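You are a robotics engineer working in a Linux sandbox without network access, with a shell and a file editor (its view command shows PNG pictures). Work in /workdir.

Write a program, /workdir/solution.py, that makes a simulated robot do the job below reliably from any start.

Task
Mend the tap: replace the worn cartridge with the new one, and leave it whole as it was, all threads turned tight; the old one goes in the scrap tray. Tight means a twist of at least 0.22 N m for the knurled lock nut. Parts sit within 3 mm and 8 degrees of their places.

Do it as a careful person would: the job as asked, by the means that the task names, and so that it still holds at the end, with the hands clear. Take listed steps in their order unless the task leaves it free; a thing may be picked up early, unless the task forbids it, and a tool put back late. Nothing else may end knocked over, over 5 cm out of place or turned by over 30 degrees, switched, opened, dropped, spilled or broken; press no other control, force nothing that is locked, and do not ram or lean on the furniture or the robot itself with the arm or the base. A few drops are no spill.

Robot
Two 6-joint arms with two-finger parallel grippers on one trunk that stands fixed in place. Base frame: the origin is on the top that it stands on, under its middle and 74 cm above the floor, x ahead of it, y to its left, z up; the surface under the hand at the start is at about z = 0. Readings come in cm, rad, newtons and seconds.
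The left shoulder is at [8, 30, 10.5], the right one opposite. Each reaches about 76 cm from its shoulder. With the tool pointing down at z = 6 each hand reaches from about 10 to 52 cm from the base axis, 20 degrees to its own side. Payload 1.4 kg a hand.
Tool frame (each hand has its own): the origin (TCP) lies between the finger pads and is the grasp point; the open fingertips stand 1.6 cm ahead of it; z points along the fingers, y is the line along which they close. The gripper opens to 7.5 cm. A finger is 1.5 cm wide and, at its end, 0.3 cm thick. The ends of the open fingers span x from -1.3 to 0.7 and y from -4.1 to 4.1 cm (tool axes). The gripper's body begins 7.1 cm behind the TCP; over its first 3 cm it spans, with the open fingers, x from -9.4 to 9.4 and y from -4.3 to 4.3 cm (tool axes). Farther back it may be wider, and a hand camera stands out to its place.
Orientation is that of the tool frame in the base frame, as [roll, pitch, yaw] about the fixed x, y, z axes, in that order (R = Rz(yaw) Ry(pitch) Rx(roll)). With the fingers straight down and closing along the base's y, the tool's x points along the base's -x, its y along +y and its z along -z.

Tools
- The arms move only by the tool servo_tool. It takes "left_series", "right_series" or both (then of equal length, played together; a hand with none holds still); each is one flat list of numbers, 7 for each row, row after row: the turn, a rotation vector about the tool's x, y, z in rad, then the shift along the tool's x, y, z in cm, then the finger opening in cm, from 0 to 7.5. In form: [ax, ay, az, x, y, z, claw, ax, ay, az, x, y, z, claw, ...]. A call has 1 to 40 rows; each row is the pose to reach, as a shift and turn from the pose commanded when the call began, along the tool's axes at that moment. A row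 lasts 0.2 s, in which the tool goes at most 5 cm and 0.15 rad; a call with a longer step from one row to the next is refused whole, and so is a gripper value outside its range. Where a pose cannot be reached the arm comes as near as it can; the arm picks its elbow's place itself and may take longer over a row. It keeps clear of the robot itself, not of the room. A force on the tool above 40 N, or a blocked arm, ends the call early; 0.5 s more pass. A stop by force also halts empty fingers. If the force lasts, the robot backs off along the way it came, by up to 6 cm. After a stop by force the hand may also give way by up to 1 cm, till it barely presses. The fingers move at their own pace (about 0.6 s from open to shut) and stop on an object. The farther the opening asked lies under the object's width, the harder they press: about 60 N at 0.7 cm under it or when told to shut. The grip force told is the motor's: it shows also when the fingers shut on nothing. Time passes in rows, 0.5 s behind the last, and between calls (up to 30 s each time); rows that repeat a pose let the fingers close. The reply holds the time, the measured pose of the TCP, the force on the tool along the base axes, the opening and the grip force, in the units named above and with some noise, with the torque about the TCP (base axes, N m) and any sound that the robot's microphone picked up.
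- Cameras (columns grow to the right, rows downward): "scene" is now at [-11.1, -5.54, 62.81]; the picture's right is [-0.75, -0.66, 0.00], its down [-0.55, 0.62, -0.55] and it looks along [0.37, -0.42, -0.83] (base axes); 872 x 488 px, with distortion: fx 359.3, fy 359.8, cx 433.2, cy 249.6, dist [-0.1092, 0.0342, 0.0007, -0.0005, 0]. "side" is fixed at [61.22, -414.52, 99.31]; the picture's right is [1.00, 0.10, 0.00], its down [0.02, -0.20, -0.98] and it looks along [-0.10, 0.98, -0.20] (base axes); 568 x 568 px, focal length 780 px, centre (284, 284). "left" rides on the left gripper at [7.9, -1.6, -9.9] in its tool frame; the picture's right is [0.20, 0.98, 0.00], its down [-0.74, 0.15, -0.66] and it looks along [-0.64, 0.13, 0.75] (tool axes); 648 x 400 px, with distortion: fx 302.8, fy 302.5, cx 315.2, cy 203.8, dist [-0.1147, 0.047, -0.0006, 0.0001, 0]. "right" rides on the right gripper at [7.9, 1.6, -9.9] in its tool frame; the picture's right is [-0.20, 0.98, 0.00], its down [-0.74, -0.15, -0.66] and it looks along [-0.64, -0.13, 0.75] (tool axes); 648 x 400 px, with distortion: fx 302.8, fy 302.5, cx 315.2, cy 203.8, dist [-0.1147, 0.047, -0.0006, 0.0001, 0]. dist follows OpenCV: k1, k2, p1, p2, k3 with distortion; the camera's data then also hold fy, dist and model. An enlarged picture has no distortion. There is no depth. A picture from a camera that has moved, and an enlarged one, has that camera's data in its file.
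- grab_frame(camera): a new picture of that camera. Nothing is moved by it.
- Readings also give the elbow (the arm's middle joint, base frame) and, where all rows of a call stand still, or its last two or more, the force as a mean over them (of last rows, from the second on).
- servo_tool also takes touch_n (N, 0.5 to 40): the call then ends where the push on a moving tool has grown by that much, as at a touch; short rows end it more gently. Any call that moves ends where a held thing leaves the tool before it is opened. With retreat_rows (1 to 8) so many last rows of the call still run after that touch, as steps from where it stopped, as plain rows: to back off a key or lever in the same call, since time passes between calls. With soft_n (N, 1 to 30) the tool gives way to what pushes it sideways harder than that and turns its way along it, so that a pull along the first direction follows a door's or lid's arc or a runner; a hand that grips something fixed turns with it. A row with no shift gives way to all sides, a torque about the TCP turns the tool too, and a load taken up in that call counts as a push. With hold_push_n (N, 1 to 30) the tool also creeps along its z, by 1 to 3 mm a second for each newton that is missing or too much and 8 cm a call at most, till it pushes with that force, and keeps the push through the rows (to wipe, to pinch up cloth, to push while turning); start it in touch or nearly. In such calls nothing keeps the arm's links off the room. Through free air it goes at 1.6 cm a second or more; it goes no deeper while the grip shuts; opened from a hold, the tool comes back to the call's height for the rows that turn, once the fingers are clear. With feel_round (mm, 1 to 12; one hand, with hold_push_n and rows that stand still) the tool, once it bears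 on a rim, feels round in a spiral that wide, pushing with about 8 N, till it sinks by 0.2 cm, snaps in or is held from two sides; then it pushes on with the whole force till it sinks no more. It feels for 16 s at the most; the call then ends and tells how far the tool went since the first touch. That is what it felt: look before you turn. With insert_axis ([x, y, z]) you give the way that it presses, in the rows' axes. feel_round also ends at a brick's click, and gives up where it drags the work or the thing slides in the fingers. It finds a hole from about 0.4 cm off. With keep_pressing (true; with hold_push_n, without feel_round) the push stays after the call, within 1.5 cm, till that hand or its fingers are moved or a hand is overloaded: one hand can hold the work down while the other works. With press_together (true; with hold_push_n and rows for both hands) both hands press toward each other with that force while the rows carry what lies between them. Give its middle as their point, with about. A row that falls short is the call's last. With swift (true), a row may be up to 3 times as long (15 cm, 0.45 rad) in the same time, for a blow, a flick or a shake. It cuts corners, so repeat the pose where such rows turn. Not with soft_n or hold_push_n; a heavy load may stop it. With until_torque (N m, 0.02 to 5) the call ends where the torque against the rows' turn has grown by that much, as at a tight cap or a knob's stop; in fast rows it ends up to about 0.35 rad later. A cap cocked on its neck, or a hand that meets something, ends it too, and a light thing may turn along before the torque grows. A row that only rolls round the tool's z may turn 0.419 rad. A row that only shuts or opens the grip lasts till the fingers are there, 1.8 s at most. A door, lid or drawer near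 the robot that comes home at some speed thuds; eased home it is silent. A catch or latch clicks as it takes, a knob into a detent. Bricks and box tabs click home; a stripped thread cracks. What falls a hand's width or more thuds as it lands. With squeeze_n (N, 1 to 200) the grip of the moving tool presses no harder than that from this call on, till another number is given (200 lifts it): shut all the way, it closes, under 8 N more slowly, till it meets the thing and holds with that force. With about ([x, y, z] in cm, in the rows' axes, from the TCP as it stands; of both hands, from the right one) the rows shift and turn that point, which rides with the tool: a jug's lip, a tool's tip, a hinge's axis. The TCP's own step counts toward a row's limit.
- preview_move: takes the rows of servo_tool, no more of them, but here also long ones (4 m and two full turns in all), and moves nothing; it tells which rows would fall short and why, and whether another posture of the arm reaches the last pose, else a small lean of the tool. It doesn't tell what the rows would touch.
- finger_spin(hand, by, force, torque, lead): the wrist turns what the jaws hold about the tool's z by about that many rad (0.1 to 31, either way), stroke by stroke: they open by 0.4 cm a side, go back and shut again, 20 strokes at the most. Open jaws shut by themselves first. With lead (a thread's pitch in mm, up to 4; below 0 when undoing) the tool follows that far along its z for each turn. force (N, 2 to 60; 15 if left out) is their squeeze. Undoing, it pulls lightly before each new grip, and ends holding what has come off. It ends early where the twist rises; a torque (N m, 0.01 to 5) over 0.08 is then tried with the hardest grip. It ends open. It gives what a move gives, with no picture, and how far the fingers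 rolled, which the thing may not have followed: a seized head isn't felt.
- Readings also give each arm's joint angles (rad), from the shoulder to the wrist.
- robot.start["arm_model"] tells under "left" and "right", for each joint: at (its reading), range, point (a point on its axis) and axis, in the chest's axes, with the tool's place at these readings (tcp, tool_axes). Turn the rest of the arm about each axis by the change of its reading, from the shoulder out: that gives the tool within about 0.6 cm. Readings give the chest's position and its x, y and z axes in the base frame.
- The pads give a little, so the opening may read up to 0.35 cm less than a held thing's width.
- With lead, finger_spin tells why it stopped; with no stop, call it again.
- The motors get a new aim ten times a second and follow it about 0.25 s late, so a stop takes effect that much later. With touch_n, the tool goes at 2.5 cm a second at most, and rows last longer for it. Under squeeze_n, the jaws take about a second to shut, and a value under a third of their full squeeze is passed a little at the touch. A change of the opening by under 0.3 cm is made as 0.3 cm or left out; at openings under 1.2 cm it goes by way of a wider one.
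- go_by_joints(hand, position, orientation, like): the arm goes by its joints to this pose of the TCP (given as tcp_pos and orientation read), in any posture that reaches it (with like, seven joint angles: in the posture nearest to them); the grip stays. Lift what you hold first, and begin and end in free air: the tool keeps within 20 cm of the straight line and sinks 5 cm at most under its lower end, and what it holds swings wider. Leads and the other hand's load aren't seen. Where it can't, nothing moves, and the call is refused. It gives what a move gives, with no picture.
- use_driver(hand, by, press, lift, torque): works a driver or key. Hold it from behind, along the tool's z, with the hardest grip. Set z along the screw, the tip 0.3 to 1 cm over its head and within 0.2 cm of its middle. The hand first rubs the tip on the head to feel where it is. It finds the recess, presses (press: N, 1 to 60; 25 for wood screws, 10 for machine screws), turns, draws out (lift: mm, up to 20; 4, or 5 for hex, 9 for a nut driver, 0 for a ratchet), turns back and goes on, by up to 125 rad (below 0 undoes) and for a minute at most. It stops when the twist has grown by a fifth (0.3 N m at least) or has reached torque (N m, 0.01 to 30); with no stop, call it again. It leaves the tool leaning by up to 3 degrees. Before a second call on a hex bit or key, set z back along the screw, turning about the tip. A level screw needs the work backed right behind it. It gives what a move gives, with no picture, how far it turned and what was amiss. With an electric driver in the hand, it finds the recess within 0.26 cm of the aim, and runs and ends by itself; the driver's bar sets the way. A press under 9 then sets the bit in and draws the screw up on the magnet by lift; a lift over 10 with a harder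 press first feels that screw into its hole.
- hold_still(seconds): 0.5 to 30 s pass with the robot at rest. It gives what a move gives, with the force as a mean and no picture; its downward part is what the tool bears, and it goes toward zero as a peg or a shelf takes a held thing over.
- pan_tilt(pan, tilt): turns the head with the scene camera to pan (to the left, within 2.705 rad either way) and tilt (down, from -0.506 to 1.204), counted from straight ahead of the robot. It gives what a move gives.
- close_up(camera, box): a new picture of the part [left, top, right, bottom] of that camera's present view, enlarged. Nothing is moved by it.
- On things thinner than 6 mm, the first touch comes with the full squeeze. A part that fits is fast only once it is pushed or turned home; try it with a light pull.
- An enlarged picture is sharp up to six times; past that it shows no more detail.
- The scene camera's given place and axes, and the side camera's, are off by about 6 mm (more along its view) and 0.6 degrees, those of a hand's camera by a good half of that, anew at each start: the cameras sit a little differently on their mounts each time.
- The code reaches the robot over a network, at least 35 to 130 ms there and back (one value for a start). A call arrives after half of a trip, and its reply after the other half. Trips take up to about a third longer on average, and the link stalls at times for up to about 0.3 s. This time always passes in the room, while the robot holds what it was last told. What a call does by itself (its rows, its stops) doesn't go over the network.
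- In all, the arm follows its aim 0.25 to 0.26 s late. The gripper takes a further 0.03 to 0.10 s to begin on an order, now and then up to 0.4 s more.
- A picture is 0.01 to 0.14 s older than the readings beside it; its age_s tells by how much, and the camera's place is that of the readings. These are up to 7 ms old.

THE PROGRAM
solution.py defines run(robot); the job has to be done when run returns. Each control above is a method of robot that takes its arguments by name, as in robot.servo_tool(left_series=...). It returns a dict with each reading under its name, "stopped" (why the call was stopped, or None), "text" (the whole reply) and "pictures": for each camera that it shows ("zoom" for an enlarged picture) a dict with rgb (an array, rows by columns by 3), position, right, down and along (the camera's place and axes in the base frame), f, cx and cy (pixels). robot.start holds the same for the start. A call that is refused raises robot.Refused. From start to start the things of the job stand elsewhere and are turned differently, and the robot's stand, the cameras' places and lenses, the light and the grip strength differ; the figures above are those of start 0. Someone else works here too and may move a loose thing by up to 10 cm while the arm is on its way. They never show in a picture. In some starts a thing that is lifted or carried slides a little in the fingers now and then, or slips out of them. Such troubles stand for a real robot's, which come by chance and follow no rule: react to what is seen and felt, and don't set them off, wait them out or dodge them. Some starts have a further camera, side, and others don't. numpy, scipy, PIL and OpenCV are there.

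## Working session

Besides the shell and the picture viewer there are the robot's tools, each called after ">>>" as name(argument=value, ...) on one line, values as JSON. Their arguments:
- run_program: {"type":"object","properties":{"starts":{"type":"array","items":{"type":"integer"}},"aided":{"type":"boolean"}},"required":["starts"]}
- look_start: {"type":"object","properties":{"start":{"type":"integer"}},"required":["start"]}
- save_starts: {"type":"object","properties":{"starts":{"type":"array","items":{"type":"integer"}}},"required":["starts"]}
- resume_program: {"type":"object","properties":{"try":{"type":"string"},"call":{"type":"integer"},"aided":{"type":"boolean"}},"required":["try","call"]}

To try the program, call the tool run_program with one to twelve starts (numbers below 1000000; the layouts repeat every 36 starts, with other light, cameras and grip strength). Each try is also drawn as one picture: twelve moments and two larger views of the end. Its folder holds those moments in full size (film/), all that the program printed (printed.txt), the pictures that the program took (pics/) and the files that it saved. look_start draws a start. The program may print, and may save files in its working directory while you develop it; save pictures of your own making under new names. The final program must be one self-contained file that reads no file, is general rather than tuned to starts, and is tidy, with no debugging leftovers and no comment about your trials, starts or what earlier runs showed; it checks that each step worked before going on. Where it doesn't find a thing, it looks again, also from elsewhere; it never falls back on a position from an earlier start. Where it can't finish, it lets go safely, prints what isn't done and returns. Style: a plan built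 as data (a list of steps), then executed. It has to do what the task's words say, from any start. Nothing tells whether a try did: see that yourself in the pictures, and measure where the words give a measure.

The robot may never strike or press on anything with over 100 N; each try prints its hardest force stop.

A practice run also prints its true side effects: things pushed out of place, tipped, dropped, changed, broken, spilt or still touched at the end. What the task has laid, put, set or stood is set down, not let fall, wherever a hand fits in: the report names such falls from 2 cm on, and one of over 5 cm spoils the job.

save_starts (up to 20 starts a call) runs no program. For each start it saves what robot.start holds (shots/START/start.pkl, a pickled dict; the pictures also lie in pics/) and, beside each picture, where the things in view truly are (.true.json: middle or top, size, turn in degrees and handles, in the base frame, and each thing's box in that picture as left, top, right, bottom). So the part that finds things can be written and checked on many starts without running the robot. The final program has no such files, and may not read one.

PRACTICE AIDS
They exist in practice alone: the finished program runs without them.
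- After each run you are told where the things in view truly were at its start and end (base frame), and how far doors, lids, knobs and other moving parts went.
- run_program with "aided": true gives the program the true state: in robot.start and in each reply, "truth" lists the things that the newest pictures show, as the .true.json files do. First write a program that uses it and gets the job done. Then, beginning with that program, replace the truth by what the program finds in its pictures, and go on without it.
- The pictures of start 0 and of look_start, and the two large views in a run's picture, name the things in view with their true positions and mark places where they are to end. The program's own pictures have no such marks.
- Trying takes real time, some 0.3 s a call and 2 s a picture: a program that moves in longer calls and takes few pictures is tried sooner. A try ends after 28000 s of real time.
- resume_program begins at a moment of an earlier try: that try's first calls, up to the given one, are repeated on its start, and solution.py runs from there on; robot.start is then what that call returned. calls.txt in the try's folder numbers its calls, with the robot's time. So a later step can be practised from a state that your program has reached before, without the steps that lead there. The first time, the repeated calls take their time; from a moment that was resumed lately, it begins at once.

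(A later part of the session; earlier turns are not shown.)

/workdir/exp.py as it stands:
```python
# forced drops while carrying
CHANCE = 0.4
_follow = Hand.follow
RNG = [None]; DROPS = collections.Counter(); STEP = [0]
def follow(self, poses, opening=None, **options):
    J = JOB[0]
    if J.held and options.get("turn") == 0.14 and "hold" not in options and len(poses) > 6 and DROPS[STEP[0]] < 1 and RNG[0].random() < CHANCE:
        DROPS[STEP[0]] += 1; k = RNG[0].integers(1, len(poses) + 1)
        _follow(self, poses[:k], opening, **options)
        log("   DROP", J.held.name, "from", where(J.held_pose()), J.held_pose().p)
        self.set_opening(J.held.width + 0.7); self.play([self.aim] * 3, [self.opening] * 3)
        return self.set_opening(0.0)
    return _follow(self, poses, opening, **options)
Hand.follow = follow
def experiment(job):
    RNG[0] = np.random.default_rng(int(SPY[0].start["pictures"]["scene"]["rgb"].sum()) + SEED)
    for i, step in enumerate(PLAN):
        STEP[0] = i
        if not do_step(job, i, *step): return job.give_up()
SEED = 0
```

>>> run_program(starts=[38,42,43,44,45,46,47,48,50,52,53,54], aided=true)

```text
start 38: the program ran to its end; ended at 1371 s after 1103 calls; force stops 2, the hardest at 61 N; side effects: none; picture: runs/027_start38/film.png
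truly, at the start (base frame, cm): new cartridge middle [34.8, -18.6, 3.8], turned -72.0 degrees; chrome dome cover middle [23.5, -10.0, 7.5], turned -90.0 degrees; tap lever middle [19.9, -10.0, 11.3], turned -90.0 degrees; scrap tray top [21.0, -41.4, 0.4], turned -63.0 degrees; shower head carton middle [50.0, 42.0, 4.0], turned -99.0 degrees; cartridge carton middle [58.0, -41.0, 4.8], turned -99.0 degrees; scrap tray middle [21.0, -41.4, 1.4], turned -63.0 degrees; leaflet middle [56.6, -0.8, 13.3], turned -85.0 degrees; shower hose carton middle [52.0, -62.0, 3.0], turned -99.0 degrees
truly, at the end (base frame, cm): new cartridge middle [23.6, -10.0, 7.4], turned -91.0 degrees; chrome dome cover middle [23.5, -10.0, 7.5], turned -23.0 degrees; tap lever middle [19.9, -9.9, 11.3], turned -91.0 degrees; worn cartridge middle [21.1, -41.3, 4.2], turned -116.0 degrees; scrap tray top [21.0, -41.4, 0.4], turned -63.0 degrees; scrap tray middle [21.0, -41.4, 1.4], turned -63.0 degrees; shower head carton middle [50.0, 42.0, 4.0], turned -99.0 degrees; leaflet middle [56.6, -0.8, 13.3], turned -85.0 degrees; shower hose carton middle [52.0, -62.0, 3.0], turned -99.0 degrees; cartridge carton middle [58.0, -41.0, 4.8], turned -99.0 degrees
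trouble: put the lever aside the lever slipped out of the fingers
trouble: put the dome aside the dome slipped out of the fingers
trouble: put the red ring aside the red ring slipped out of the fingers
trouble: screw the lock nut tight the lock nut slipped out of the fingers
trouble: press on the dome the dome slipped out of the fingers
trouble: press on the lever the lever slipped out of the fingers

start 42: the program ran to its end; ended at 693 s after 464 calls; force stops 0; side effects: none; picture: runs/027_start42/film.png
truly, at the start (base frame, cm): new cartridge middle [34.7, -16.3, 3.8], turned -139.0 degrees; chrome dome cover middle [23.5, -10.0, 7.5], turned -90.0 degrees; tap lever middle [19.9, -10.0, 11.3], turned -90.0 degrees; scrap tray top [39.3, -38.8, 0.4], turned -100.0 degrees; scrap tray middle [39.3, -38.8, 1.4], turned -100.0 degrees; shower head carton middle [50.0, 42.0, 4.0], turned -99.0 degrees; cartridge carton middle [58.0, -41.0, 4.8], turned -99.0 degrees; leaflet middle [58.5, -4.2, 13.3], turned -78.0 degrees; shower hose carton middle [52.0, -62.0, 3.0], turned -99.0 degrees
truly, at the end (base frame, cm): new cartridge middle [23.5, -10.0, 7.4], turned -87.0 degrees; chrome dome cover middle [23.5, -10.0, 7.5], turned -86.0 degrees; tap lever middle [19.9, -9.9, 11.3], turned -91.0 degrees; worn cartridge middle [40.0, -39.3, 4.2], turned -75.0 degrees; scrap tray top [39.3, -38.8, 0.4], turned -100.0 degrees; shower head carton middle [50.0, 42.0, 4.0], turned -99.0 degrees; scrap tray middle [39.3, -38.8, 1.4], turned -100.0 degrees; shower hose carton middle [52.0, -62.0, 3.0], turned -99.0 degrees; cartridge carton middle [58.0, -41.0, 4.8], turned -99.0 degrees; leaflet middle [58.5, -4.2, 13.3], turned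 -78.0 degrees
trouble: put the worn cartridge in the scrap tray the worn cartridge slipped out of the fingers
trouble: screw the lock nut tight the lock nut slipped out of the fingers
trouble: put on the red ring the red ring slipped out of the fingers

start 43: the program ran to its end; ended at 1513 s after 1500 calls; force stops 0; side effects: none; picture: runs/027_start43/film.png
truly, at the start (base frame, cm): new cartridge middle [33.3, -19.9, 3.8], turned -124.0 degrees; chrome dome cover middle [23.5, -20.0, 7.5], turned -90.0 degrees; tap lever middle [19.9, -20.0, 11.3], turned -90.0 degrees; scrap tray top [19.4, -43.9, 0.4], turned 83.0 degrees; shower head carton middle [50.0, 32.0, 4.0], turned -99.0 degrees; leaflet middle [59.8, -11.7, 13.3], turned -93.0 degrees; scrap tray middle [19.4, -43.9, 1.4], turned 83.0 degrees; cartridge carton middle [58.0, -51.0, 4.8], turned -99.0 degrees
truly, at the end (base frame, cm): new cartridge middle [23.5, -20.0, 7.4], turned -89.0 degrees; chrome dome cover middle [23.5, -20.0, 7.5], turned -100.0 degrees; tap lever middle [25.3, -0.4, 1.7], turned -58.0 degrees; worn cartridge middle [18.7, -44.3, 4.2], turned -138.0 degrees; scrap tray top [19.4, -43.9, 0.4], turned 83.0 degrees; shower head carton middle [50.0, 32.0, 4.0], turned -99.0 degrees; scrap tray middle [19.4, -43.9, 1.4], turned 83.0 degrees
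trouble: put the dome aside the dome slipped out of the fingers
trouble: put the worn cartridge in the scrap tray the worn cartridge slipped out of the fingers
trouble: screw the lock nut tight the lock nut slipped out of the fingers
trouble: put on the red ring the red ring slipped out of the fingers
trouble: press on the dome the dome slipped out of the fingers
trouble: press on the lever the lever slipped out of the fingers
trouble: press on the lever the lever can't be picked up
trouble: press on the lever the lever can't be picked up
trouble: press on the lever the lever can't be picked up
trouble: press on the lever the lever can't be picked up
trouble: press on the lever the lever can't be picked up
GAVE UP press on the lever

start 44: the program ran to its end; ended at 816 s after 584 calls; force stops 0; side effects: none; picture: runs/027_start44/film.png
truly, at the start (base frame, cm): new cartridge middle [34.9, -24.4, 3.8], turned 130.0 degrees; chrome dome cover middle [23.5, -20.0, 7.5], turned -90.0 degrees; tap lever middle [19.9, -20.0, 11.3], turned -90.0 degrees; scrap tray top [14.6, -53.4, 0.4], turned -53.0 degrees; shower head carton middle [50.0, 32.0, 4.0], turned -99.0 degrees; leaflet middle [58.2, -7.4, 13.3], turned -101.0 degrees; cartridge carton middle [58.0, -51.0, 4.8], turned -99.0 degrees; scrap tray middle [14.6, -53.4, 1.4], turned -53.0 degrees
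truly, at the end (base frame, cm): new cartridge middle [23.5, -20.0, 7.4], turned 91.0 degrees; chrome dome cover middle [23.5, -20.0, 7.5], turned 107.0 degrees; tap lever middle [19.9, -20.0, 11.3], turned -90.0 degrees; worn cartridge middle [14.7, -53.8, 4.2], turned 179.0 degrees; scrap tray top [14.6, -53.4, 0.4], turned -53.0 degrees; shower head carton middle [50.0, 32.0, 4.0], turned -99.0 degrees; scrap tray middle [14.6, -53.4, 1.4], turned -53.0 degrees; cartridge carton middle [58.0, -51.0, 4.8], turned -99.0 degrees; leaflet middle [58.2, -7.4, 13.3], turned -101.0 degrees; shower hose carton middle [52.0, -72.0, 3.0], turned -99.0 degrees
trouble: put in the new cartridge the new cartridge slipped out of the fingers
trouble: screw the lock nut tight the lock nut slipped out of the fingers
trouble: put on the red ring the red ring slipped out of the fingers
trouble: press on the dome the dome slipped out of the fingers

start 45: the program ran to its end; ended at 2143 s after 2061 calls; force stops 0; side effects: btap ring on the floor; picture: runs/027_start45/film.png
truly, at the start (base frame, cm): new cartridge middle [34.5, -34.0, 3.8], turned -8.0 degrees; chrome dome cover middle [23.5, -10.0, 7.5], turned -90.0 degrees; tap lever middle [19.9, -10.0, 11.3], turned -90.0 degrees; scrap tray top [23.4, -34.6, 0.4], turned -96.0 degrees; shower head carton middle [50.0, 42.0, 4.0], turned -99.0 degrees; scrap tray middle [23.4, -34.6, 1.4], turned -96.0 degrees; cartridge carton middle [58.0, -41.0, 4.8], turned -99.0 degrees; leaflet middle [52.9, -6.9, 13.3], turned -82.0 degrees; shower hose carton middle [52.0, -62.0, 3.0], turned -99.0 degrees
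truly, at the end (base frame, cm): new cartridge middle [23.5, -10.0, 7.4], turned 90.0 degrees; knurled lock nut middle [23.5, -10.0, 6.7], turned 169.0 degrees; chrome dome cover middle [8.6, -12.8, 1.7], turned -82.0 degrees; tap lever middle [36.0, -19.0, 1.9], turned 0.0 degrees; worn cartridge middle [23.3, -35.0, 4.2], turned -148.0 degrees; scrap tray top [23.4, -34.6, 0.4], turned -96.0 degrees; scrap tray middle [23.4, -34.6, 1.4], turned -96.0 degrees; shower head carton middle [50.0, 42.0, 4.0], turned -99.0 degrees; shower hose carton middle [52.0, -62.0, 3.0], turned -99.0 degrees; cartridge carton middle [58.0, -41.0, 4.8], turned -99.0 degrees
trouble: put in the new cartridge the new cartridge slipped out of the fingers
trouble: screw the lock nut tight the lock nut slipped out of the fingers
trouble: put on the red ring the red ring slipped out of the fingers
trouble: put on the red ring the red ring can't be picked up
trouble: put on the red ring the red ring isn't to be found
trouble: put on the red ring the red ring isn't to be found
trouble: put on the red ring the red ring isn't to be found
trouble: put on the red ring the red ring can't be picked up
GAVE UP put on the red ring

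start 46: the program ran to its end; ended at 2070 s after 1690 calls; force stops 0; side effects: none; picture: runs/027_start46/film.png
truly, at the start (base frame, cm): new cartridge middle [34.2, -19.5, 3.8], turned 124.0 degrees; chrome dome cover middle [23.5, -10.0, 7.5], turned -90.0 degrees; tap lever middle [19.9, -10.0, 11.3], turned -90.0 degrees; scrap tray top [27.0, -37.6, 0.4], turned -68.0 degrees; shower head carton middle [50.0, 42.0, 4.0], turned -99.0 degrees; scrap tray middle [27.0, -37.6, 1.4], turned -68.0 degrees; cartridge carton middle [58.0, -41.0, 4.8], turned -99.0 degrees; leaflet middle [58.5, -3.1, 13.3], turned -101.0 degrees; shower hose carton middle [52.0, -62.0, 3.0], turned -99.0 degrees
truly, at the end (base frame, cm): new cartridge middle [23.5, -10.0, 7.4], turned 90.0 degrees; chrome dome cover middle [23.5, -10.0, 7.5], turned 159.0 degrees; tap lever middle [10.6, 1.3, 1.9], turned 53.0 degrees; worn cartridge middle [27.5, -38.3, 4.2], turned -77.0 degrees; scrap tray top [27.0, -37.6, 0.4], turned -68.0 degrees; scrap tray middle [27.0, -37.6, 1.4], turned -68.0 degrees; shower head carton middle [50.0, 42.0, 4.0], turned -99.0 degrees; shower hose carton middle [52.0, -62.0, 3.0], turned -99.0 degrees; cartridge carton middle [58.0, -41.0, 4.8], turned -99.0 degrees; leaflet middle [58.5, -3.1, 13.3], turned -101.0 degrees
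trouble: put the lever aside the lever slipped out of the fingers
trouble: put the dome aside the dome slipped out of the fingers
trouble: put the red ring aside the red ring slipped out of the fingers
trouble: put the lock nut aside the lock nut slipped out of the fingers
trouble: put the worn cartridge in the scrap tray the worn cartridge slipped out of the fingers
trouble: screw the lock nut tight the lock nut slipped out of the fingers
trouble: put on the red ring the red ring slipped out of the fingers
trouble: press on the dome the dome slipped out of the fingers
trouble: press on the dome the dome doesn't stand up
trouble: press on the dome the dome doesn't stand up
trouble: press on the lever the fingers can't get at the lever
trouble: press on the lever the fingers can't get at the lever
trouble: press on the lever the fingers can't get at the lever
trouble: press on the lever the fingers can't get at the lever
trouble: press on the lever the fingers can't get at the lever
trouble: press on the lever the fingers can't get at the lever
GAVE UP press on the lever

start 47: the program ran to its end; ended at 861 s after 706 calls; force stops 0; side effects: none; picture: runs/027_start47/film.png
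truly, at the start (base frame, cm): new cartridge middle [38.7, -23.6, 3.8], turned -84.0 degrees; chrome dome cover middle [23.5, -10.0, 7.5], turned -90.0 degrees; tap lever middle [19.9, -10.0, 11.3], turned -90.0 degrees; scrap tray top [30.7, -40.2, 0.4], turned -105.0 degrees; shower head carton middle [50.0, 42.0, 4.0], turned -99.0 degrees; scrap tray middle [30.7, -40.2, 1.4], turned -105.0 degrees; cartridge carton middle [58.0, -41.0, 4.8], turned -99.0 degrees; leaflet middle [55.0, -12.1, 13.3], turned -92.0 degrees; shower hose carton middle [52.0, -62.0, 3.0], turned -99.0 degrees
truly, at the end (base frame, cm): new cartridge middle [23.5, -10.0, 7.4], turned 90.0 degrees; chrome dome cover middle [23.5, -10.0, 7.5], turned -104.0 degrees; tap lever middle [19.9, -10.0, 11.3], turned -90.0 degrees; worn cartridge middle [31.3, -40.4, 4.2], turned -119.0 degrees; scrap tray top [30.7, -40.2, 0.4], turned -105.0 degrees; scrap tray middle [30.7, -40.2, 1.4], turned -105.0 degrees; shower head carton middle [50.0, 42.0, 4.0], turned -99.0 degrees; shower hose carton middle [52.0, -62.0, 3.0], turned -99.0 degrees; cartridge carton middle [58.0, -41.0, 4.8], turned -99.0 degrees; leaflet middle [55.0, -12.1, 13.3], turned -92.0 degrees
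trouble: put in the new cartridge the new cartridge slipped out of the fingers
trouble: put in the new cartridge the new cartridge can't be picked up
trouble: put in the new cartridge the new cartridge can't be picked up
trouble: screw the lock nut tight the lock nut slipped out of the fingers

start 48: the program ran to its end; ended at 728 s after 500 calls; force stops 0; side effects: none; picture: runs/027_start48/film.png
truly, at the start (base frame, cm): new cartridge middle [38.4, -8.6, 3.8], turned -19.0 degrees; chrome dome cover middle [23.5, -10.0, 7.5], turned -90.0 degrees; tap lever middle [19.9, -10.0, 11.3], turned -90.0 degrees; scrap tray top [31.9, -36.6, 0.4], turned -91.0 degrees; scrap tray middle [31.9, -36.6, 1.4], turned -91.0 degrees; shower head carton middle [50.0, 42.0, 4.0], turned -99.0 degrees; cartridge carton middle [58.0, -41.0, 4.8], turned -99.0 degrees; leaflet middle [55.6, -12.2, 13.3], turned -81.0 degrees; shower hose carton middle [52.0, -62.0, 3.0], turned -99.0 degrees
truly, at the end (base frame, cm): new cartridge middle [23.5, -10.0, 7.4], turned -91.0 degrees; chrome dome cover middle [23.5, -10.0, 7.5], turned -128.0 degrees; tap lever middle [8.5, -5.4, 1.4], turned -97.0 degrees; worn cartridge middle [31.8, -37.1, 4.2], turned 74.0 degrees; scrap tray top [31.9, -36.6, 0.4], turned -91.0 degrees; shower head carton middle [50.0, 42.0, 4.0], turned -99.0 degrees; scrap tray middle [31.9, -36.6, 1.4], turned -91.0 degrees; shower hose carton middle [52.0, -62.0, 3.0], turned -99.0 degrees; cartridge carton middle [58.0, -41.0, 4.8], turned -99.0 degrees; leaflet middle [55.6, -12.2, 13.3], turned -81.0 degrees
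trouble: put the worn cartridge in the scrap tray the worn cartridge slipped out of the fingers
trouble: press on the lever the lever slipped out of the fingers
trouble: press on the lever the fingers can't get at the lever
trouble: press on the lever the fingers can't get at the lever
trouble: press on the lever the fingers can't get at the lever
trouble: press on the lever the fingers can't get at the lever
trouble: press on the lever the fingers can't get at the lever
GAVE UP press on the lever

start 50: the program ran to its end; ended at 683 s after 449 calls; force stops 0; side effects: none; picture: runs/027_start50/film.png
truly, at the start (base frame, cm): new cartridge middle [32.4, -35.0, 3.8], turned -119.0 degrees; chrome dome cover middle [23.5, -20.0, 7.5], turned -90.0 degrees; tap lever middle [19.9, -20.0, 11.3], turned -90.0 degrees; scrap tray top [18.2, -46.7, 0.4], turned -116.0 degrees; shower head carton middle [50.0, 32.0, 4.0], turned -99.0 degrees; leaflet middle [62.6, -21.2, 13.3], turned -91.0 degrees; cartridge carton middle [58.0, -51.0, 4.8], turned -99.0 degrees; scrap tray middle [18.2, -46.7, 1.4], turned -116.0 degrees
truly, at the end (base frame, cm): new cartridge middle [23.5, -20.0, 7.4], turned -90.0 degrees; chrome dome cover middle [23.5, -20.0, 7.5], turned -83.0 degrees; tap lever middle [19.9, -20.0, 11.3], turned -90.0 degrees; worn cartridge middle [18.7, -47.3, 4.2], turned -72.0 degrees; scrap tray top [18.2, -46.7, 0.4], turned -116.0 degrees; shower head carton middle [50.0, 32.0, 4.0], turned -99.0 degrees; scrap tray middle [18.2, -46.7, 1.4], turned -116.0 degrees; cartridge carton middle [58.0, -51.0, 4.8], turned -99.0 degrees; shower hose carton middle [52.0, -72.0, 3.0], turned -99.0 degrees; leaflet middle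 [62.6, -21.2, 13.3], turned -91.0 degrees
trouble: put the lock nut aside the lock nut slipped out of the fingers
trouble: put the worn cartridge in the scrap tray the worn cartridge slipped out of the fingers
trouble: put on the red ring the red ring slipped out of the fingers

start 52: the program ran to its end; ended at 1035 s after 950 calls; force stops 0; side effects: none; picture: runs/027_start52/film.png
truly, at the start (base frame, cm): new cartridge middle [34.2, -17.2, 3.8], turned -153.0 degrees; chrome dome cover middle [23.5, -10.0, 7.5], turned -90.0 degrees; tap lever middle [19.9, -10.0, 11.3], turned -90.0 degrees; scrap tray top [29.8, -37.0, 0.4], turned 145.0 degrees; scrap tray middle [29.8, -37.0, 1.4], turned 145.0 degrees; shower head carton middle [50.0, 42.0, 4.0], turned -99.0 degrees; cartridge carton middle [58.0, -41.0, 4.8], turned -99.0 degrees; leaflet middle [54.7, -3.6, 13.3], turned -94.0 degrees; shower hose carton middle [52.0, -62.0, 3.0], turned -99.0 degrees
truly, at the end (base frame, cm): new cartridge middle [23.5, -10.0, 7.4], turned -91.0 degrees; chrome dome cover middle [23.5, -10.0, 7.5], turned -102.0 degrees; tap lever middle [19.9, -10.0, 11.3], turned -90.0 degrees; worn cartridge middle [30.5, -37.2, 4.2], turned -93.0 degrees; scrap tray top [29.8, -37.0, 0.4], turned 145.0 degrees; shower head carton middle [50.0, 42.0, 4.0], turned -99.0 degrees; scrap tray middle [29.8, -37.0, 1.4], turned 145.0 degrees; shower hose carton middle [52.0, -62.0, 3.0], turned -99.0 degrees; leaflet middle [54.7, -3.6, 13.3], turned -94.0 degrees; cartridge carton middle [58.0, -41.0, 4.8], turned -99.0 degrees
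trouble: put the lever aside the lever slipped out of the fingers
trouble: put the lever aside the lever isn't to be found
trouble: put the red ring aside the red ring slipped out of the fingers
trouble: press on the dome the dome slipped out of the fingers
trouble: press on the lever the lever slipped out of the fingers

start 53: the program ran to its end; ended at 1578 s after 1493 calls; force stops 0; side effects: none; picture: runs/027_start53/film.png
truly, at the start (base frame, cm): new cartridge middle [33.8, -41.1, 3.8], turned -117.0 degrees; chrome dome cover middle [23.5, -20.0, 7.5], turned -90.0 degrees; tap lever middle [19.9, -20.0, 11.3], turned -90.0 degrees; scrap tray top [16.9, -47.0, 0.4], turned -111.0 degrees; shower head carton middle [50.0, 32.0, 4.0], turned -99.0 degrees; leaflet middle [59.6, -12.9, 13.3], turned -94.0 degrees; cartridge carton middle [58.0, -51.0, 4.8], turned -99.0 degrees; scrap tray middle [16.9, -47.0, 1.4], turned -111.0 degrees
truly, at the end (base frame, cm): new cartridge middle [23.5, -20.0, 7.4], turned -90.0 degrees; red heat limit ring middle [24.4, -1.7, 0.5], turned -35.0 degrees; knurled lock nut middle [7.4, 3.4, 2.5], turned -165.0 degrees; chrome dome cover middle [34.7, -9.3, 1.7], turned -57.0 degrees; tap lever middle [35.0, -22.6, 1.9], turned -14.0 degrees; worn cartridge middle [17.3, -47.8, 4.2], turned 53.0 degrees; scrap tray top [16.9, -47.0, 0.4], turned -111.0 degrees; shower head carton middle [50.0, 32.0, 4.0], turned -99.0 degrees; scrap tray middle [16.9, -47.0, 1.4], turned -111.0 degrees
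trouble: put the worn cartridge in the scrap tray the worn cartridge slipped out of the fingers
trouble: put in the new cartridge the new cartridge slipped out of the fingers
trouble: screw the lock nut tight the lock nut slipped out of the fingers
trouble: screw the lock nut tight the lock nut isn't to be found
trouble: screw the lock nut tight the lock nut isn't to be found
trouble: screw the lock nut tight the lock nut can't be picked up
trouble: screw the lock nut tight the lock nut can't be picked up
trouble: screw the lock nut tight the lock nut can't be picked up
GAVE UP screw the lock nut tight

start 54: the program ran to its end; ended at 202 s after 89 calls; force stops 0; side effects: none; picture: runs/027_start54/film.png
truly, at the start (base frame, cm): new cartridge middle [29.1, 13.3, 3.8], turned 166.0 degrees; chrome dome cover middle [13.5, 10.0, 7.5], turned -90.0 degrees; tap lever middle [9.9, 10.0, 11.3], turned -90.0 degrees; scrap tray top [15.4, -11.9, 0.4], turned -109.0 degrees; cartridge carton middle [48.0, -21.0, 4.8], turned -99.0 degrees; shower hose carton middle [42.0, -42.0, 3.0], turned -99.0 degrees; leaflet middle [52.2, 8.9, 13.3], turned -89.0 degrees; scrap tray middle [15.4, -11.9, 1.4], turned -109.0 degrees; shower head carton middle [40.0, 62.0, 4.0], turned -99.0 degrees
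truly, at the end (base frame, cm): new cartridge middle [29.6, 13.2, 3.8], turned 167.0 degrees; chrome dome cover middle [13.5, 10.0, 7.5], turned -90.0 degrees; tap lever middle [22.9, 33.4, 1.4], turned 26.0 degrees; worn cartridge middle [13.5, 10.0, 7.4], turned -90.0 degrees; scrap tray top [15.4, -11.9, 0.4], turned -109.0 degrees; cartridge carton middle [48.0, -21.0, 4.8], turned -99.0 degrees; shower hose carton middle [42.0, -42.0, 3.0], turned -99.0 degrees; shower head carton middle [40.0, 62.0, 4.0], turned -99.0 degrees; scrap tray middle [15.4, -11.9, 1.4], turned -109.0 degrees; leaflet middle [52.2, 8.9, 13.3], turned -89.0 degrees
trouble: put the lever aside the lever slipped out of the fingers
trouble: put the lever aside there is no room for the lever
trouble: put the lever aside there is no room for the lever
trouble: put the lever aside there is no room for the lever
trouble: put the lever aside there is no room for the lever
trouble: put the lever aside there is no room for the lever
GAVE UP put the lever aside
```

```bash
cd /workdir && cp -r src src_v4 && ls && wc -l src/*.py && cat mk.sh
```

```text
__pycache__
ba.py
d1.py
dev.py
deveye.py
devlib.py
devrun.py
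dl.sh
exp.py
exp_drop.py
g1.py
g2.py
kin.py
last.sh
lg.sh
mk.sh
mont.py
off.py
off2.py
pba.py
pics
runs
s1.py
s2.py
shots
shots.py
solution.py
src
src_v1
src_v2
src_v3
src_v4
start0
summ.py
t1.py
t10.py
t11.py
t12.py
t2.py
t3.py
t4.py
t5.py
t6.py
t7.py
t8.py
t9.py
view
   318 src/a_geom.py
   147 src/b_parts.py
   319 src/c_see.py
   210 src/d_scene.py
   211 src/e_hand.py
   254 src/f_work.py
   317 src/g_handle.py
   304 src/h_job.py
  2080 total
# usage: sh mk.sh [final | exp [state file] | dev [last step [state file]]]
case "$1" in
 final) cat src/*.py > solution.py;;
 exp) cat src/*.py dev.py devrun.py exp.py > solution.py; echo "LAST = 99" >> solution.py
    if [ -n "$2" ]; then echo "RESUME = '$(base64 -w0 $2)'" >> solution.py; else echo "RESUME = None" >> solution.py; fi;;
 *) cat src/*.py dev.py devrun.py > solution.py; echo "LAST = ${2:-99}" >> solution.py
    if [ -n "$3" ]; then echo "RESUME = '$(base64 -w0 $3)'" >> solution.py; else echo "RESUME = None" >> solution.py; fi;;
esac
python3 -m py_compile solution.py && wc -l solution.py
```

```bash
cd /workdir && cat src/h_job.py
```

```text
# ---------------------------------------------------------------- the repair

STROKE, STROKES = 2.6, 18   # rad that the nut is turned by between two grips, and how often at most
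TIGHT = 0.6                 # N m as read; the wrist's own friction makes up about 0.15 of it


class Repair(Handling):
    """The steps of the job."""

    def survey(self):
        """Finds the tap, the tray and the new cartridge, calibrates the nearer hand and maps the bench."""
        for first in self.scene_views():
            self.tap = find_tap(first)
            if self.tap:
                break
        else:
            raise Trouble("the tap isn't to be seen")
        self.lost[NEW] = self.tap.p
        self.take_stock([first])
        self.fitter = min(self.hands, key=lambda hand: hand.polar(self.tap.p)[1])
        self.use(self.fitter)
        self.take_stock([first, self.scene()])

    def take_stock(self, shots):
        """Looks for tray and cartridge in the scene camera's pictures, the last of which is its present view."""
        self.tray, shot = find_tray(shots), shots[-1]
        for place in blue_things(shot)[:4]:
            if NEW in self.lost:
                zoom = close_up(self.robot, "scene", shot, surroundings(NEW, upright(0, place), 3))
                fit = fit_part(zoom, NEW, upright(0, place), np.eye(3), STANDING, [], reach=1.6)
                if fit.support > 0.45 and right_colour(zoom, NEW, fit.pose, []):
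                    self.lay(NEW, upright(fit.pose.yaw, zoom.at_height(zoom.project(fit.pose.p), 0)[0]))
        self.note(shot)

    # Getting parts from wherever they are

    def take(self, part, hand=None):
        """Gets the part into the fingers, those of this hand if it can be."""
        for _ in range(5):
            self.search(part)
            if part in self.fitted:
                self.take_off(part)
            elif part in self.loose:
                self.pick_up(part, hand or self.hand)
            if self.held is part:
                return
        raise Trouble(f"the {part.name} can't be picked up")

    def put_aside(self, part, taker=None):
        """Stands the part on a free spot within the taker's reach; one that lies is turned up in stages."""
        taker = taker or self.fitter
        for _ in range(8):
            self.search(part)
            if self.stands_free(part, taker):
                return
            self.take(part)
            self.set_aside(taker)
        raise Trouble(f"the {part.name} doesn't stand up")

    def fetch(self, part, hand):
        """Gets the part into this hand, held straight."""
        for _ in range(4):
            self.take(part, hand)
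            if self.hand is hand and self.held_straight():
                return
            self.put_aside(part, hand)
        raise Trouble(f"the {part.name} doesn't sit straight in the fingers")

    def discard(self, part):
        """Stands the part in the scrap tray."""
        for _ in range(4):
            self.tray = self.tray or next(filter(None, (find_tray([shot]) for shot in self.scene_views())), None)
            if self.tray is None:
                raise Trouble("the scrap tray isn't to be seen")
            try:
                self.fetch(part, self.hand_for(self.tray.p, self.hand))
            except Trouble:
                if self.in_tray(part):
                    return
                raise
            spot, aim = self.spot_in_tray(), self.tray
            self.tray = find_tray([self.carry_over(spot)])
            if self.tray and np.linalg.norm(self.tray.p - aim.p) < 1.8:
                self.lay_down(spot.shifted(self.tray.p - aim.p))
                self.search(part)
                if self.in_tray(part):
                    return
        raise Trouble(f"the {part.name} doesn't get into the scrap tray")

    # Taking parts off the tap

    def take_off(self, part):
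        """Grips the part on the tap and lifts it clear; the nut is unscrewed first."""
        self.over_tap(part.opening)
        grasp = self.grasp_at(part, self.on_axis(self.fitted[part]), self.view_yaw())
        if not (self.sink(grasp, (self.hand.tool.p[2] - grasp.p[2] - 1, 1.0, 0.4, 0.0)) and (part is NUT or self.shut_on(part))):
            self.rise_to(STEM_TOP + 2.5)
            return self.lose(part)
        if part is NUT:
            grasp = self.unscrew()
        lift = part.clear + 1.0 - self.fitted[part]
        self.hold(part)
        if self.move(grasp.shifted(0.9 * UP), step=0.15, hold=0) or self.move(grasp.shifted(lift * UP), step=0.5, touch_n=20):
            self.leave_on_tap()
            raise Trouble(f"the {part.name} doesn't come off")

    def swivel(self):
        """The tool's yaw against the bearing of the tap."""
        return wrap(self.hand.tool.yaw - self.hand.polar(self.tap.p)[0])

    def grasp_nut(self, swivel, rise=0.0):
        return self.grasp_at(NUT, self.on_axis(self.fitted[NUT] + rise), self.hand.polar(self.tap.p)[0] + swivel)

    def roll(self, swivel, rise=0.0, **options):
        """Turns the tool about the nut's axis to this swivel, rising by rise cm on the way."""
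        start = self.swivel()
        poses = [self.grasp_nut(start + t * (swivel - start), t * rise)
                 for t in np.linspace(0, 1, int(abs(swivel - start) / 0.25) + 2)]
        return self.check(self.hand.follow(poses, **{"turn": 0.14, "hold": 0, **options}))

    def regrip_nut(self, swivel, squeeze):
        self.hand.set_opening(NUT.opening)
        self.roll(swivel, turn=0.25, swift=True)
        if not self.shut_on(NUT, squeeze):
            self.lose(NUT)
            raise Trouble("the fingers missed the lock nut")

    def unscrew(self):
        """Turns the nut, stroke by stroke, till a light pull lifts it. Returns the grasp."""
        free = NUT.seat + THREAD_LENGTH
        for _ in range(STROKES):
            self.regrip_nut(-STROKE / 2, SQUEEZE)
            rise = np.clip(free + 0.03 - self.fitted[NUT], 0, STROKE * THREAD_LEAD)
            self.roll(STROKE / 2, rise)
            self.fitted[NUT] += rise
            if self.fitted[NUT] > free - 0.05:
                before = self.hand.tool.p[2]
                self.move(self.grasp_nut(STROKE / 2, 0.7), step=0.15, touch_n=12)
                if self.hand.tool.p[2] > before + 0.35:
                    self.fitted[NUT] += self.hand.tool.p[2] - before
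                    return self.grasp_nut(STROKE / 2)
        self.hand.set_opening(NUT.opening)
        raise Trouble("the lock nut doesn't come loose")

    # Fitting parts

    def line_up(self):
        """Measures tap and part afresh. Returns the tool's pose at the entry, or None if the part is askew."""
        if self.measure_held(self.sight()) and self.held_straight():
            return self.tool_for(self.on_axis(self.held.entry), self.view_yaw())

    def lower_on(self, part, rest):
        """Brings the part over the tap and lowers it till it bears, with its foot at about the height rest.

        After each miss it is aimed a little differently, along a spiral."""
        above = part.clear - part.entry
        for miss in range(10):
            self.fetch(part, self.fitter)
            goal = self.tool_for(self.on_axis(part.entry), self.view_yaw())
            self.travel(goal.shifted((above + 2.0) * UP))
            self.sink(goal, (above + 1.3,))
            goal = self.line_up()
            if goal and above:
                goal = self.sink(goal, (above + 0.7, above + 0.2, 1.2)) and self.line_up()
            if goal and self.enter(goal.shifted(rot(2.4 * miss * UP) @ (0.05 * np.sqrt(miss), 0, 0)), rest):
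                return
            self.rise_to(part.clear + part.grip + 1.5)
            if goal is None:
                self.put_aside(part)
        self.put_aside(part)
        raise Trouble(f"the {part.name} doesn't go on")

    def enter(self, goal, rest):
        """Sinks to the entry, anew if the part comes out off its aim, and on. Returns whether it got down to rest."""
        for again in range(4):
            if again:
                self.move(goal.shifted(1.3 * UP), step=0.5, hold=0)
                self.move(goal.shifted(0.8 * UP), step=0.4, hold=0)
            if not self.sink(goal, (0.8, 0.5, 0.25)[bool(again):]):
                return False
            if np.linalg.norm((self.held_pose().p - goal @ self.in_hand.p)[:2]) < 0.08:
                break
        self.move(goal.shifted((rest - self.held.entry - 0.4) * UP), step=0.15, touch_n=9, hold=0)
        return self.held_pose().p[2] < rest + 0.25

    def leave_on_tap(self):
        part, height = self.held, self.held_pose().p[2]
        self.forget(part)
        self.fitted[part] = max(height, part.seat)
        self.hand.set_opening(part.opening)

    def confirm(self, part):
        """Rises and checks that the part sits in its place."""
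        self.rise_to(max(self.fitted[part] + part.height, STEM_TOP) + 2.5)
        seen = self.on_tap(part)
        if (seen is None or np.linalg.norm(seen.p) > (0.12 if part is NUT else 0.22) or seen.tilt > 0.08
                or (part is LEVER and abs(seen.yaw) > 0.1)):
            raise Trouble(f"the {part.name} doesn't sit right")
        self.fitted[part] = part.seat

    def put_on(self, part):
        self.lower_on(part, part.seat)
        self.leave_on_tap()
        self.confirm(part)

    def snap_on(self, part):
        """Sets the part on the tap and presses it home, harder if it isn't heard to snap."""
        self.fitter.heard = ""
        self.lower_on(part, part.seat + 0.25)
        for push in (20, 26, 32):
            self.hand.rebase()
            self.move(self.hand.tool.shifted(-1.0 * UP), step=0.1, touch_n=push)
            if "snap" in self.hand.heard:
                break
        self.leave_on_tap()
        self.confirm(part)

    def screw_on(self, part):
        """Sets the nut on its thread, runs it down with a light grip and tightens it."""
        self.lower_on(part, part.seat + THREAD_LENGTH)
        self.leave_on_tap()
        self.fitted[part] = part.seat + THREAD_LENGTH
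        for _ in range(STROKES):
            self.regrip_nut(STROKE / 2, 15)
            stopped = self.roll(-STROKE / 2, -STROKE * THREAD_LEAD - 0.15, until_torque=0.25)
            self.fitted[part] = max(self.fitted[part] - (STROKE / 2 - self.swivel()) * THREAD_LEAD, part.seat)
            if stopped and self.tighten():
                return self.confirm(part)
        self.hand.set_opening(part.opening)
        raise Trouble("the lock nut doesn't get tight")

    def tighten(self):
        """Twists the nut by small steps till the wrist, standing still, reads the torque for tight."""
        self.regrip_nut(0.0, 60)
        start, readings = self.hand.aim, [0.0]
        for step in range(1, 19):
            self.hand.play([start @ upright(0.03 * step)] * 4, [0.0] * 4)
            readings.append(self.hand.twist)
            if min(readings[-2:]) > TIGHT - 0.1 and readings[-1] > TIGHT:
                break
        self.hand.play([self.hand.aim @ upright(-0.06)] * 2, [0.0] * 2)
        self.hand.set_opening(NUT.opening)
        return readings[-1] > TIGHT

    def give_up(self):
        """Lays down what is held, on a free spot or else where the hand is, and takes the hand away."""
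            if self.held:
                self.set_aside(self.hand)
            if self.held:
                self.move(self.hand.tool.shifted(-self.hand.tool.p[2] * UP), step=0.3, touch_n=8)
                self.lose(self.held)
                self.hand.set_opening(7.5)
            self.withdraw()


# ---------------------------------------------------------------- the plan

ATTEMPTS = 6

PLAN = [
    ("find the tap", Repair.survey),
    ("pull off the lever", Repair.take, LEVER),
    ("put the lever aside", Repair.put_aside, LEVER),
    ("pull off the dome", Repair.take, DOME),
    ("put the dome aside", Repair.put_aside, DOME),
    ("lift off the red ring", Repair.take, RING),
    ("put the red ring aside", Repair.put_aside, RING),
    ("unscrew the lock nut", Repair.take, NUT),
    ("put the lock nut aside", Repair.put_aside, NUT),
    ("draw out the worn cartridge", Repair.take, WORN),
    ("put the worn cartridge in the scrap tray", Repair.discard, WORN),
    ("put in the new cartridge", Repair.put_on, NEW),
    ("screw the lock nut tight", Repair.screw_on, NUT),
    ("put on the red ring", Repair.put_on, RING),
    ("press on the dome", Repair.snap_on, DOME),
    ("press on the lever", Repair.snap_on, LEVER),
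    ("take the hand away", Repair.withdraw),
]


def carry_out(repair, what, action, *arguments):
    """Tries a step till it works. Returns whether it did."""
    for _ in range(ATTEMPTS):
        try:
            action(repair, *arguments)
            return True
        except Exception as trouble:
            print(f"{what}: {trouble}")
    return False


def run(robot):
    repair = Repair(robot)
    for done, step in enumerate(PLAN):
        if not carry_out(repair, *step):
            repair.give_up()
            print("Not done: " + "; ".join(what for what, *_ in PLAN[done:]) + ".")
            return
    print("The tap is mended.")
```

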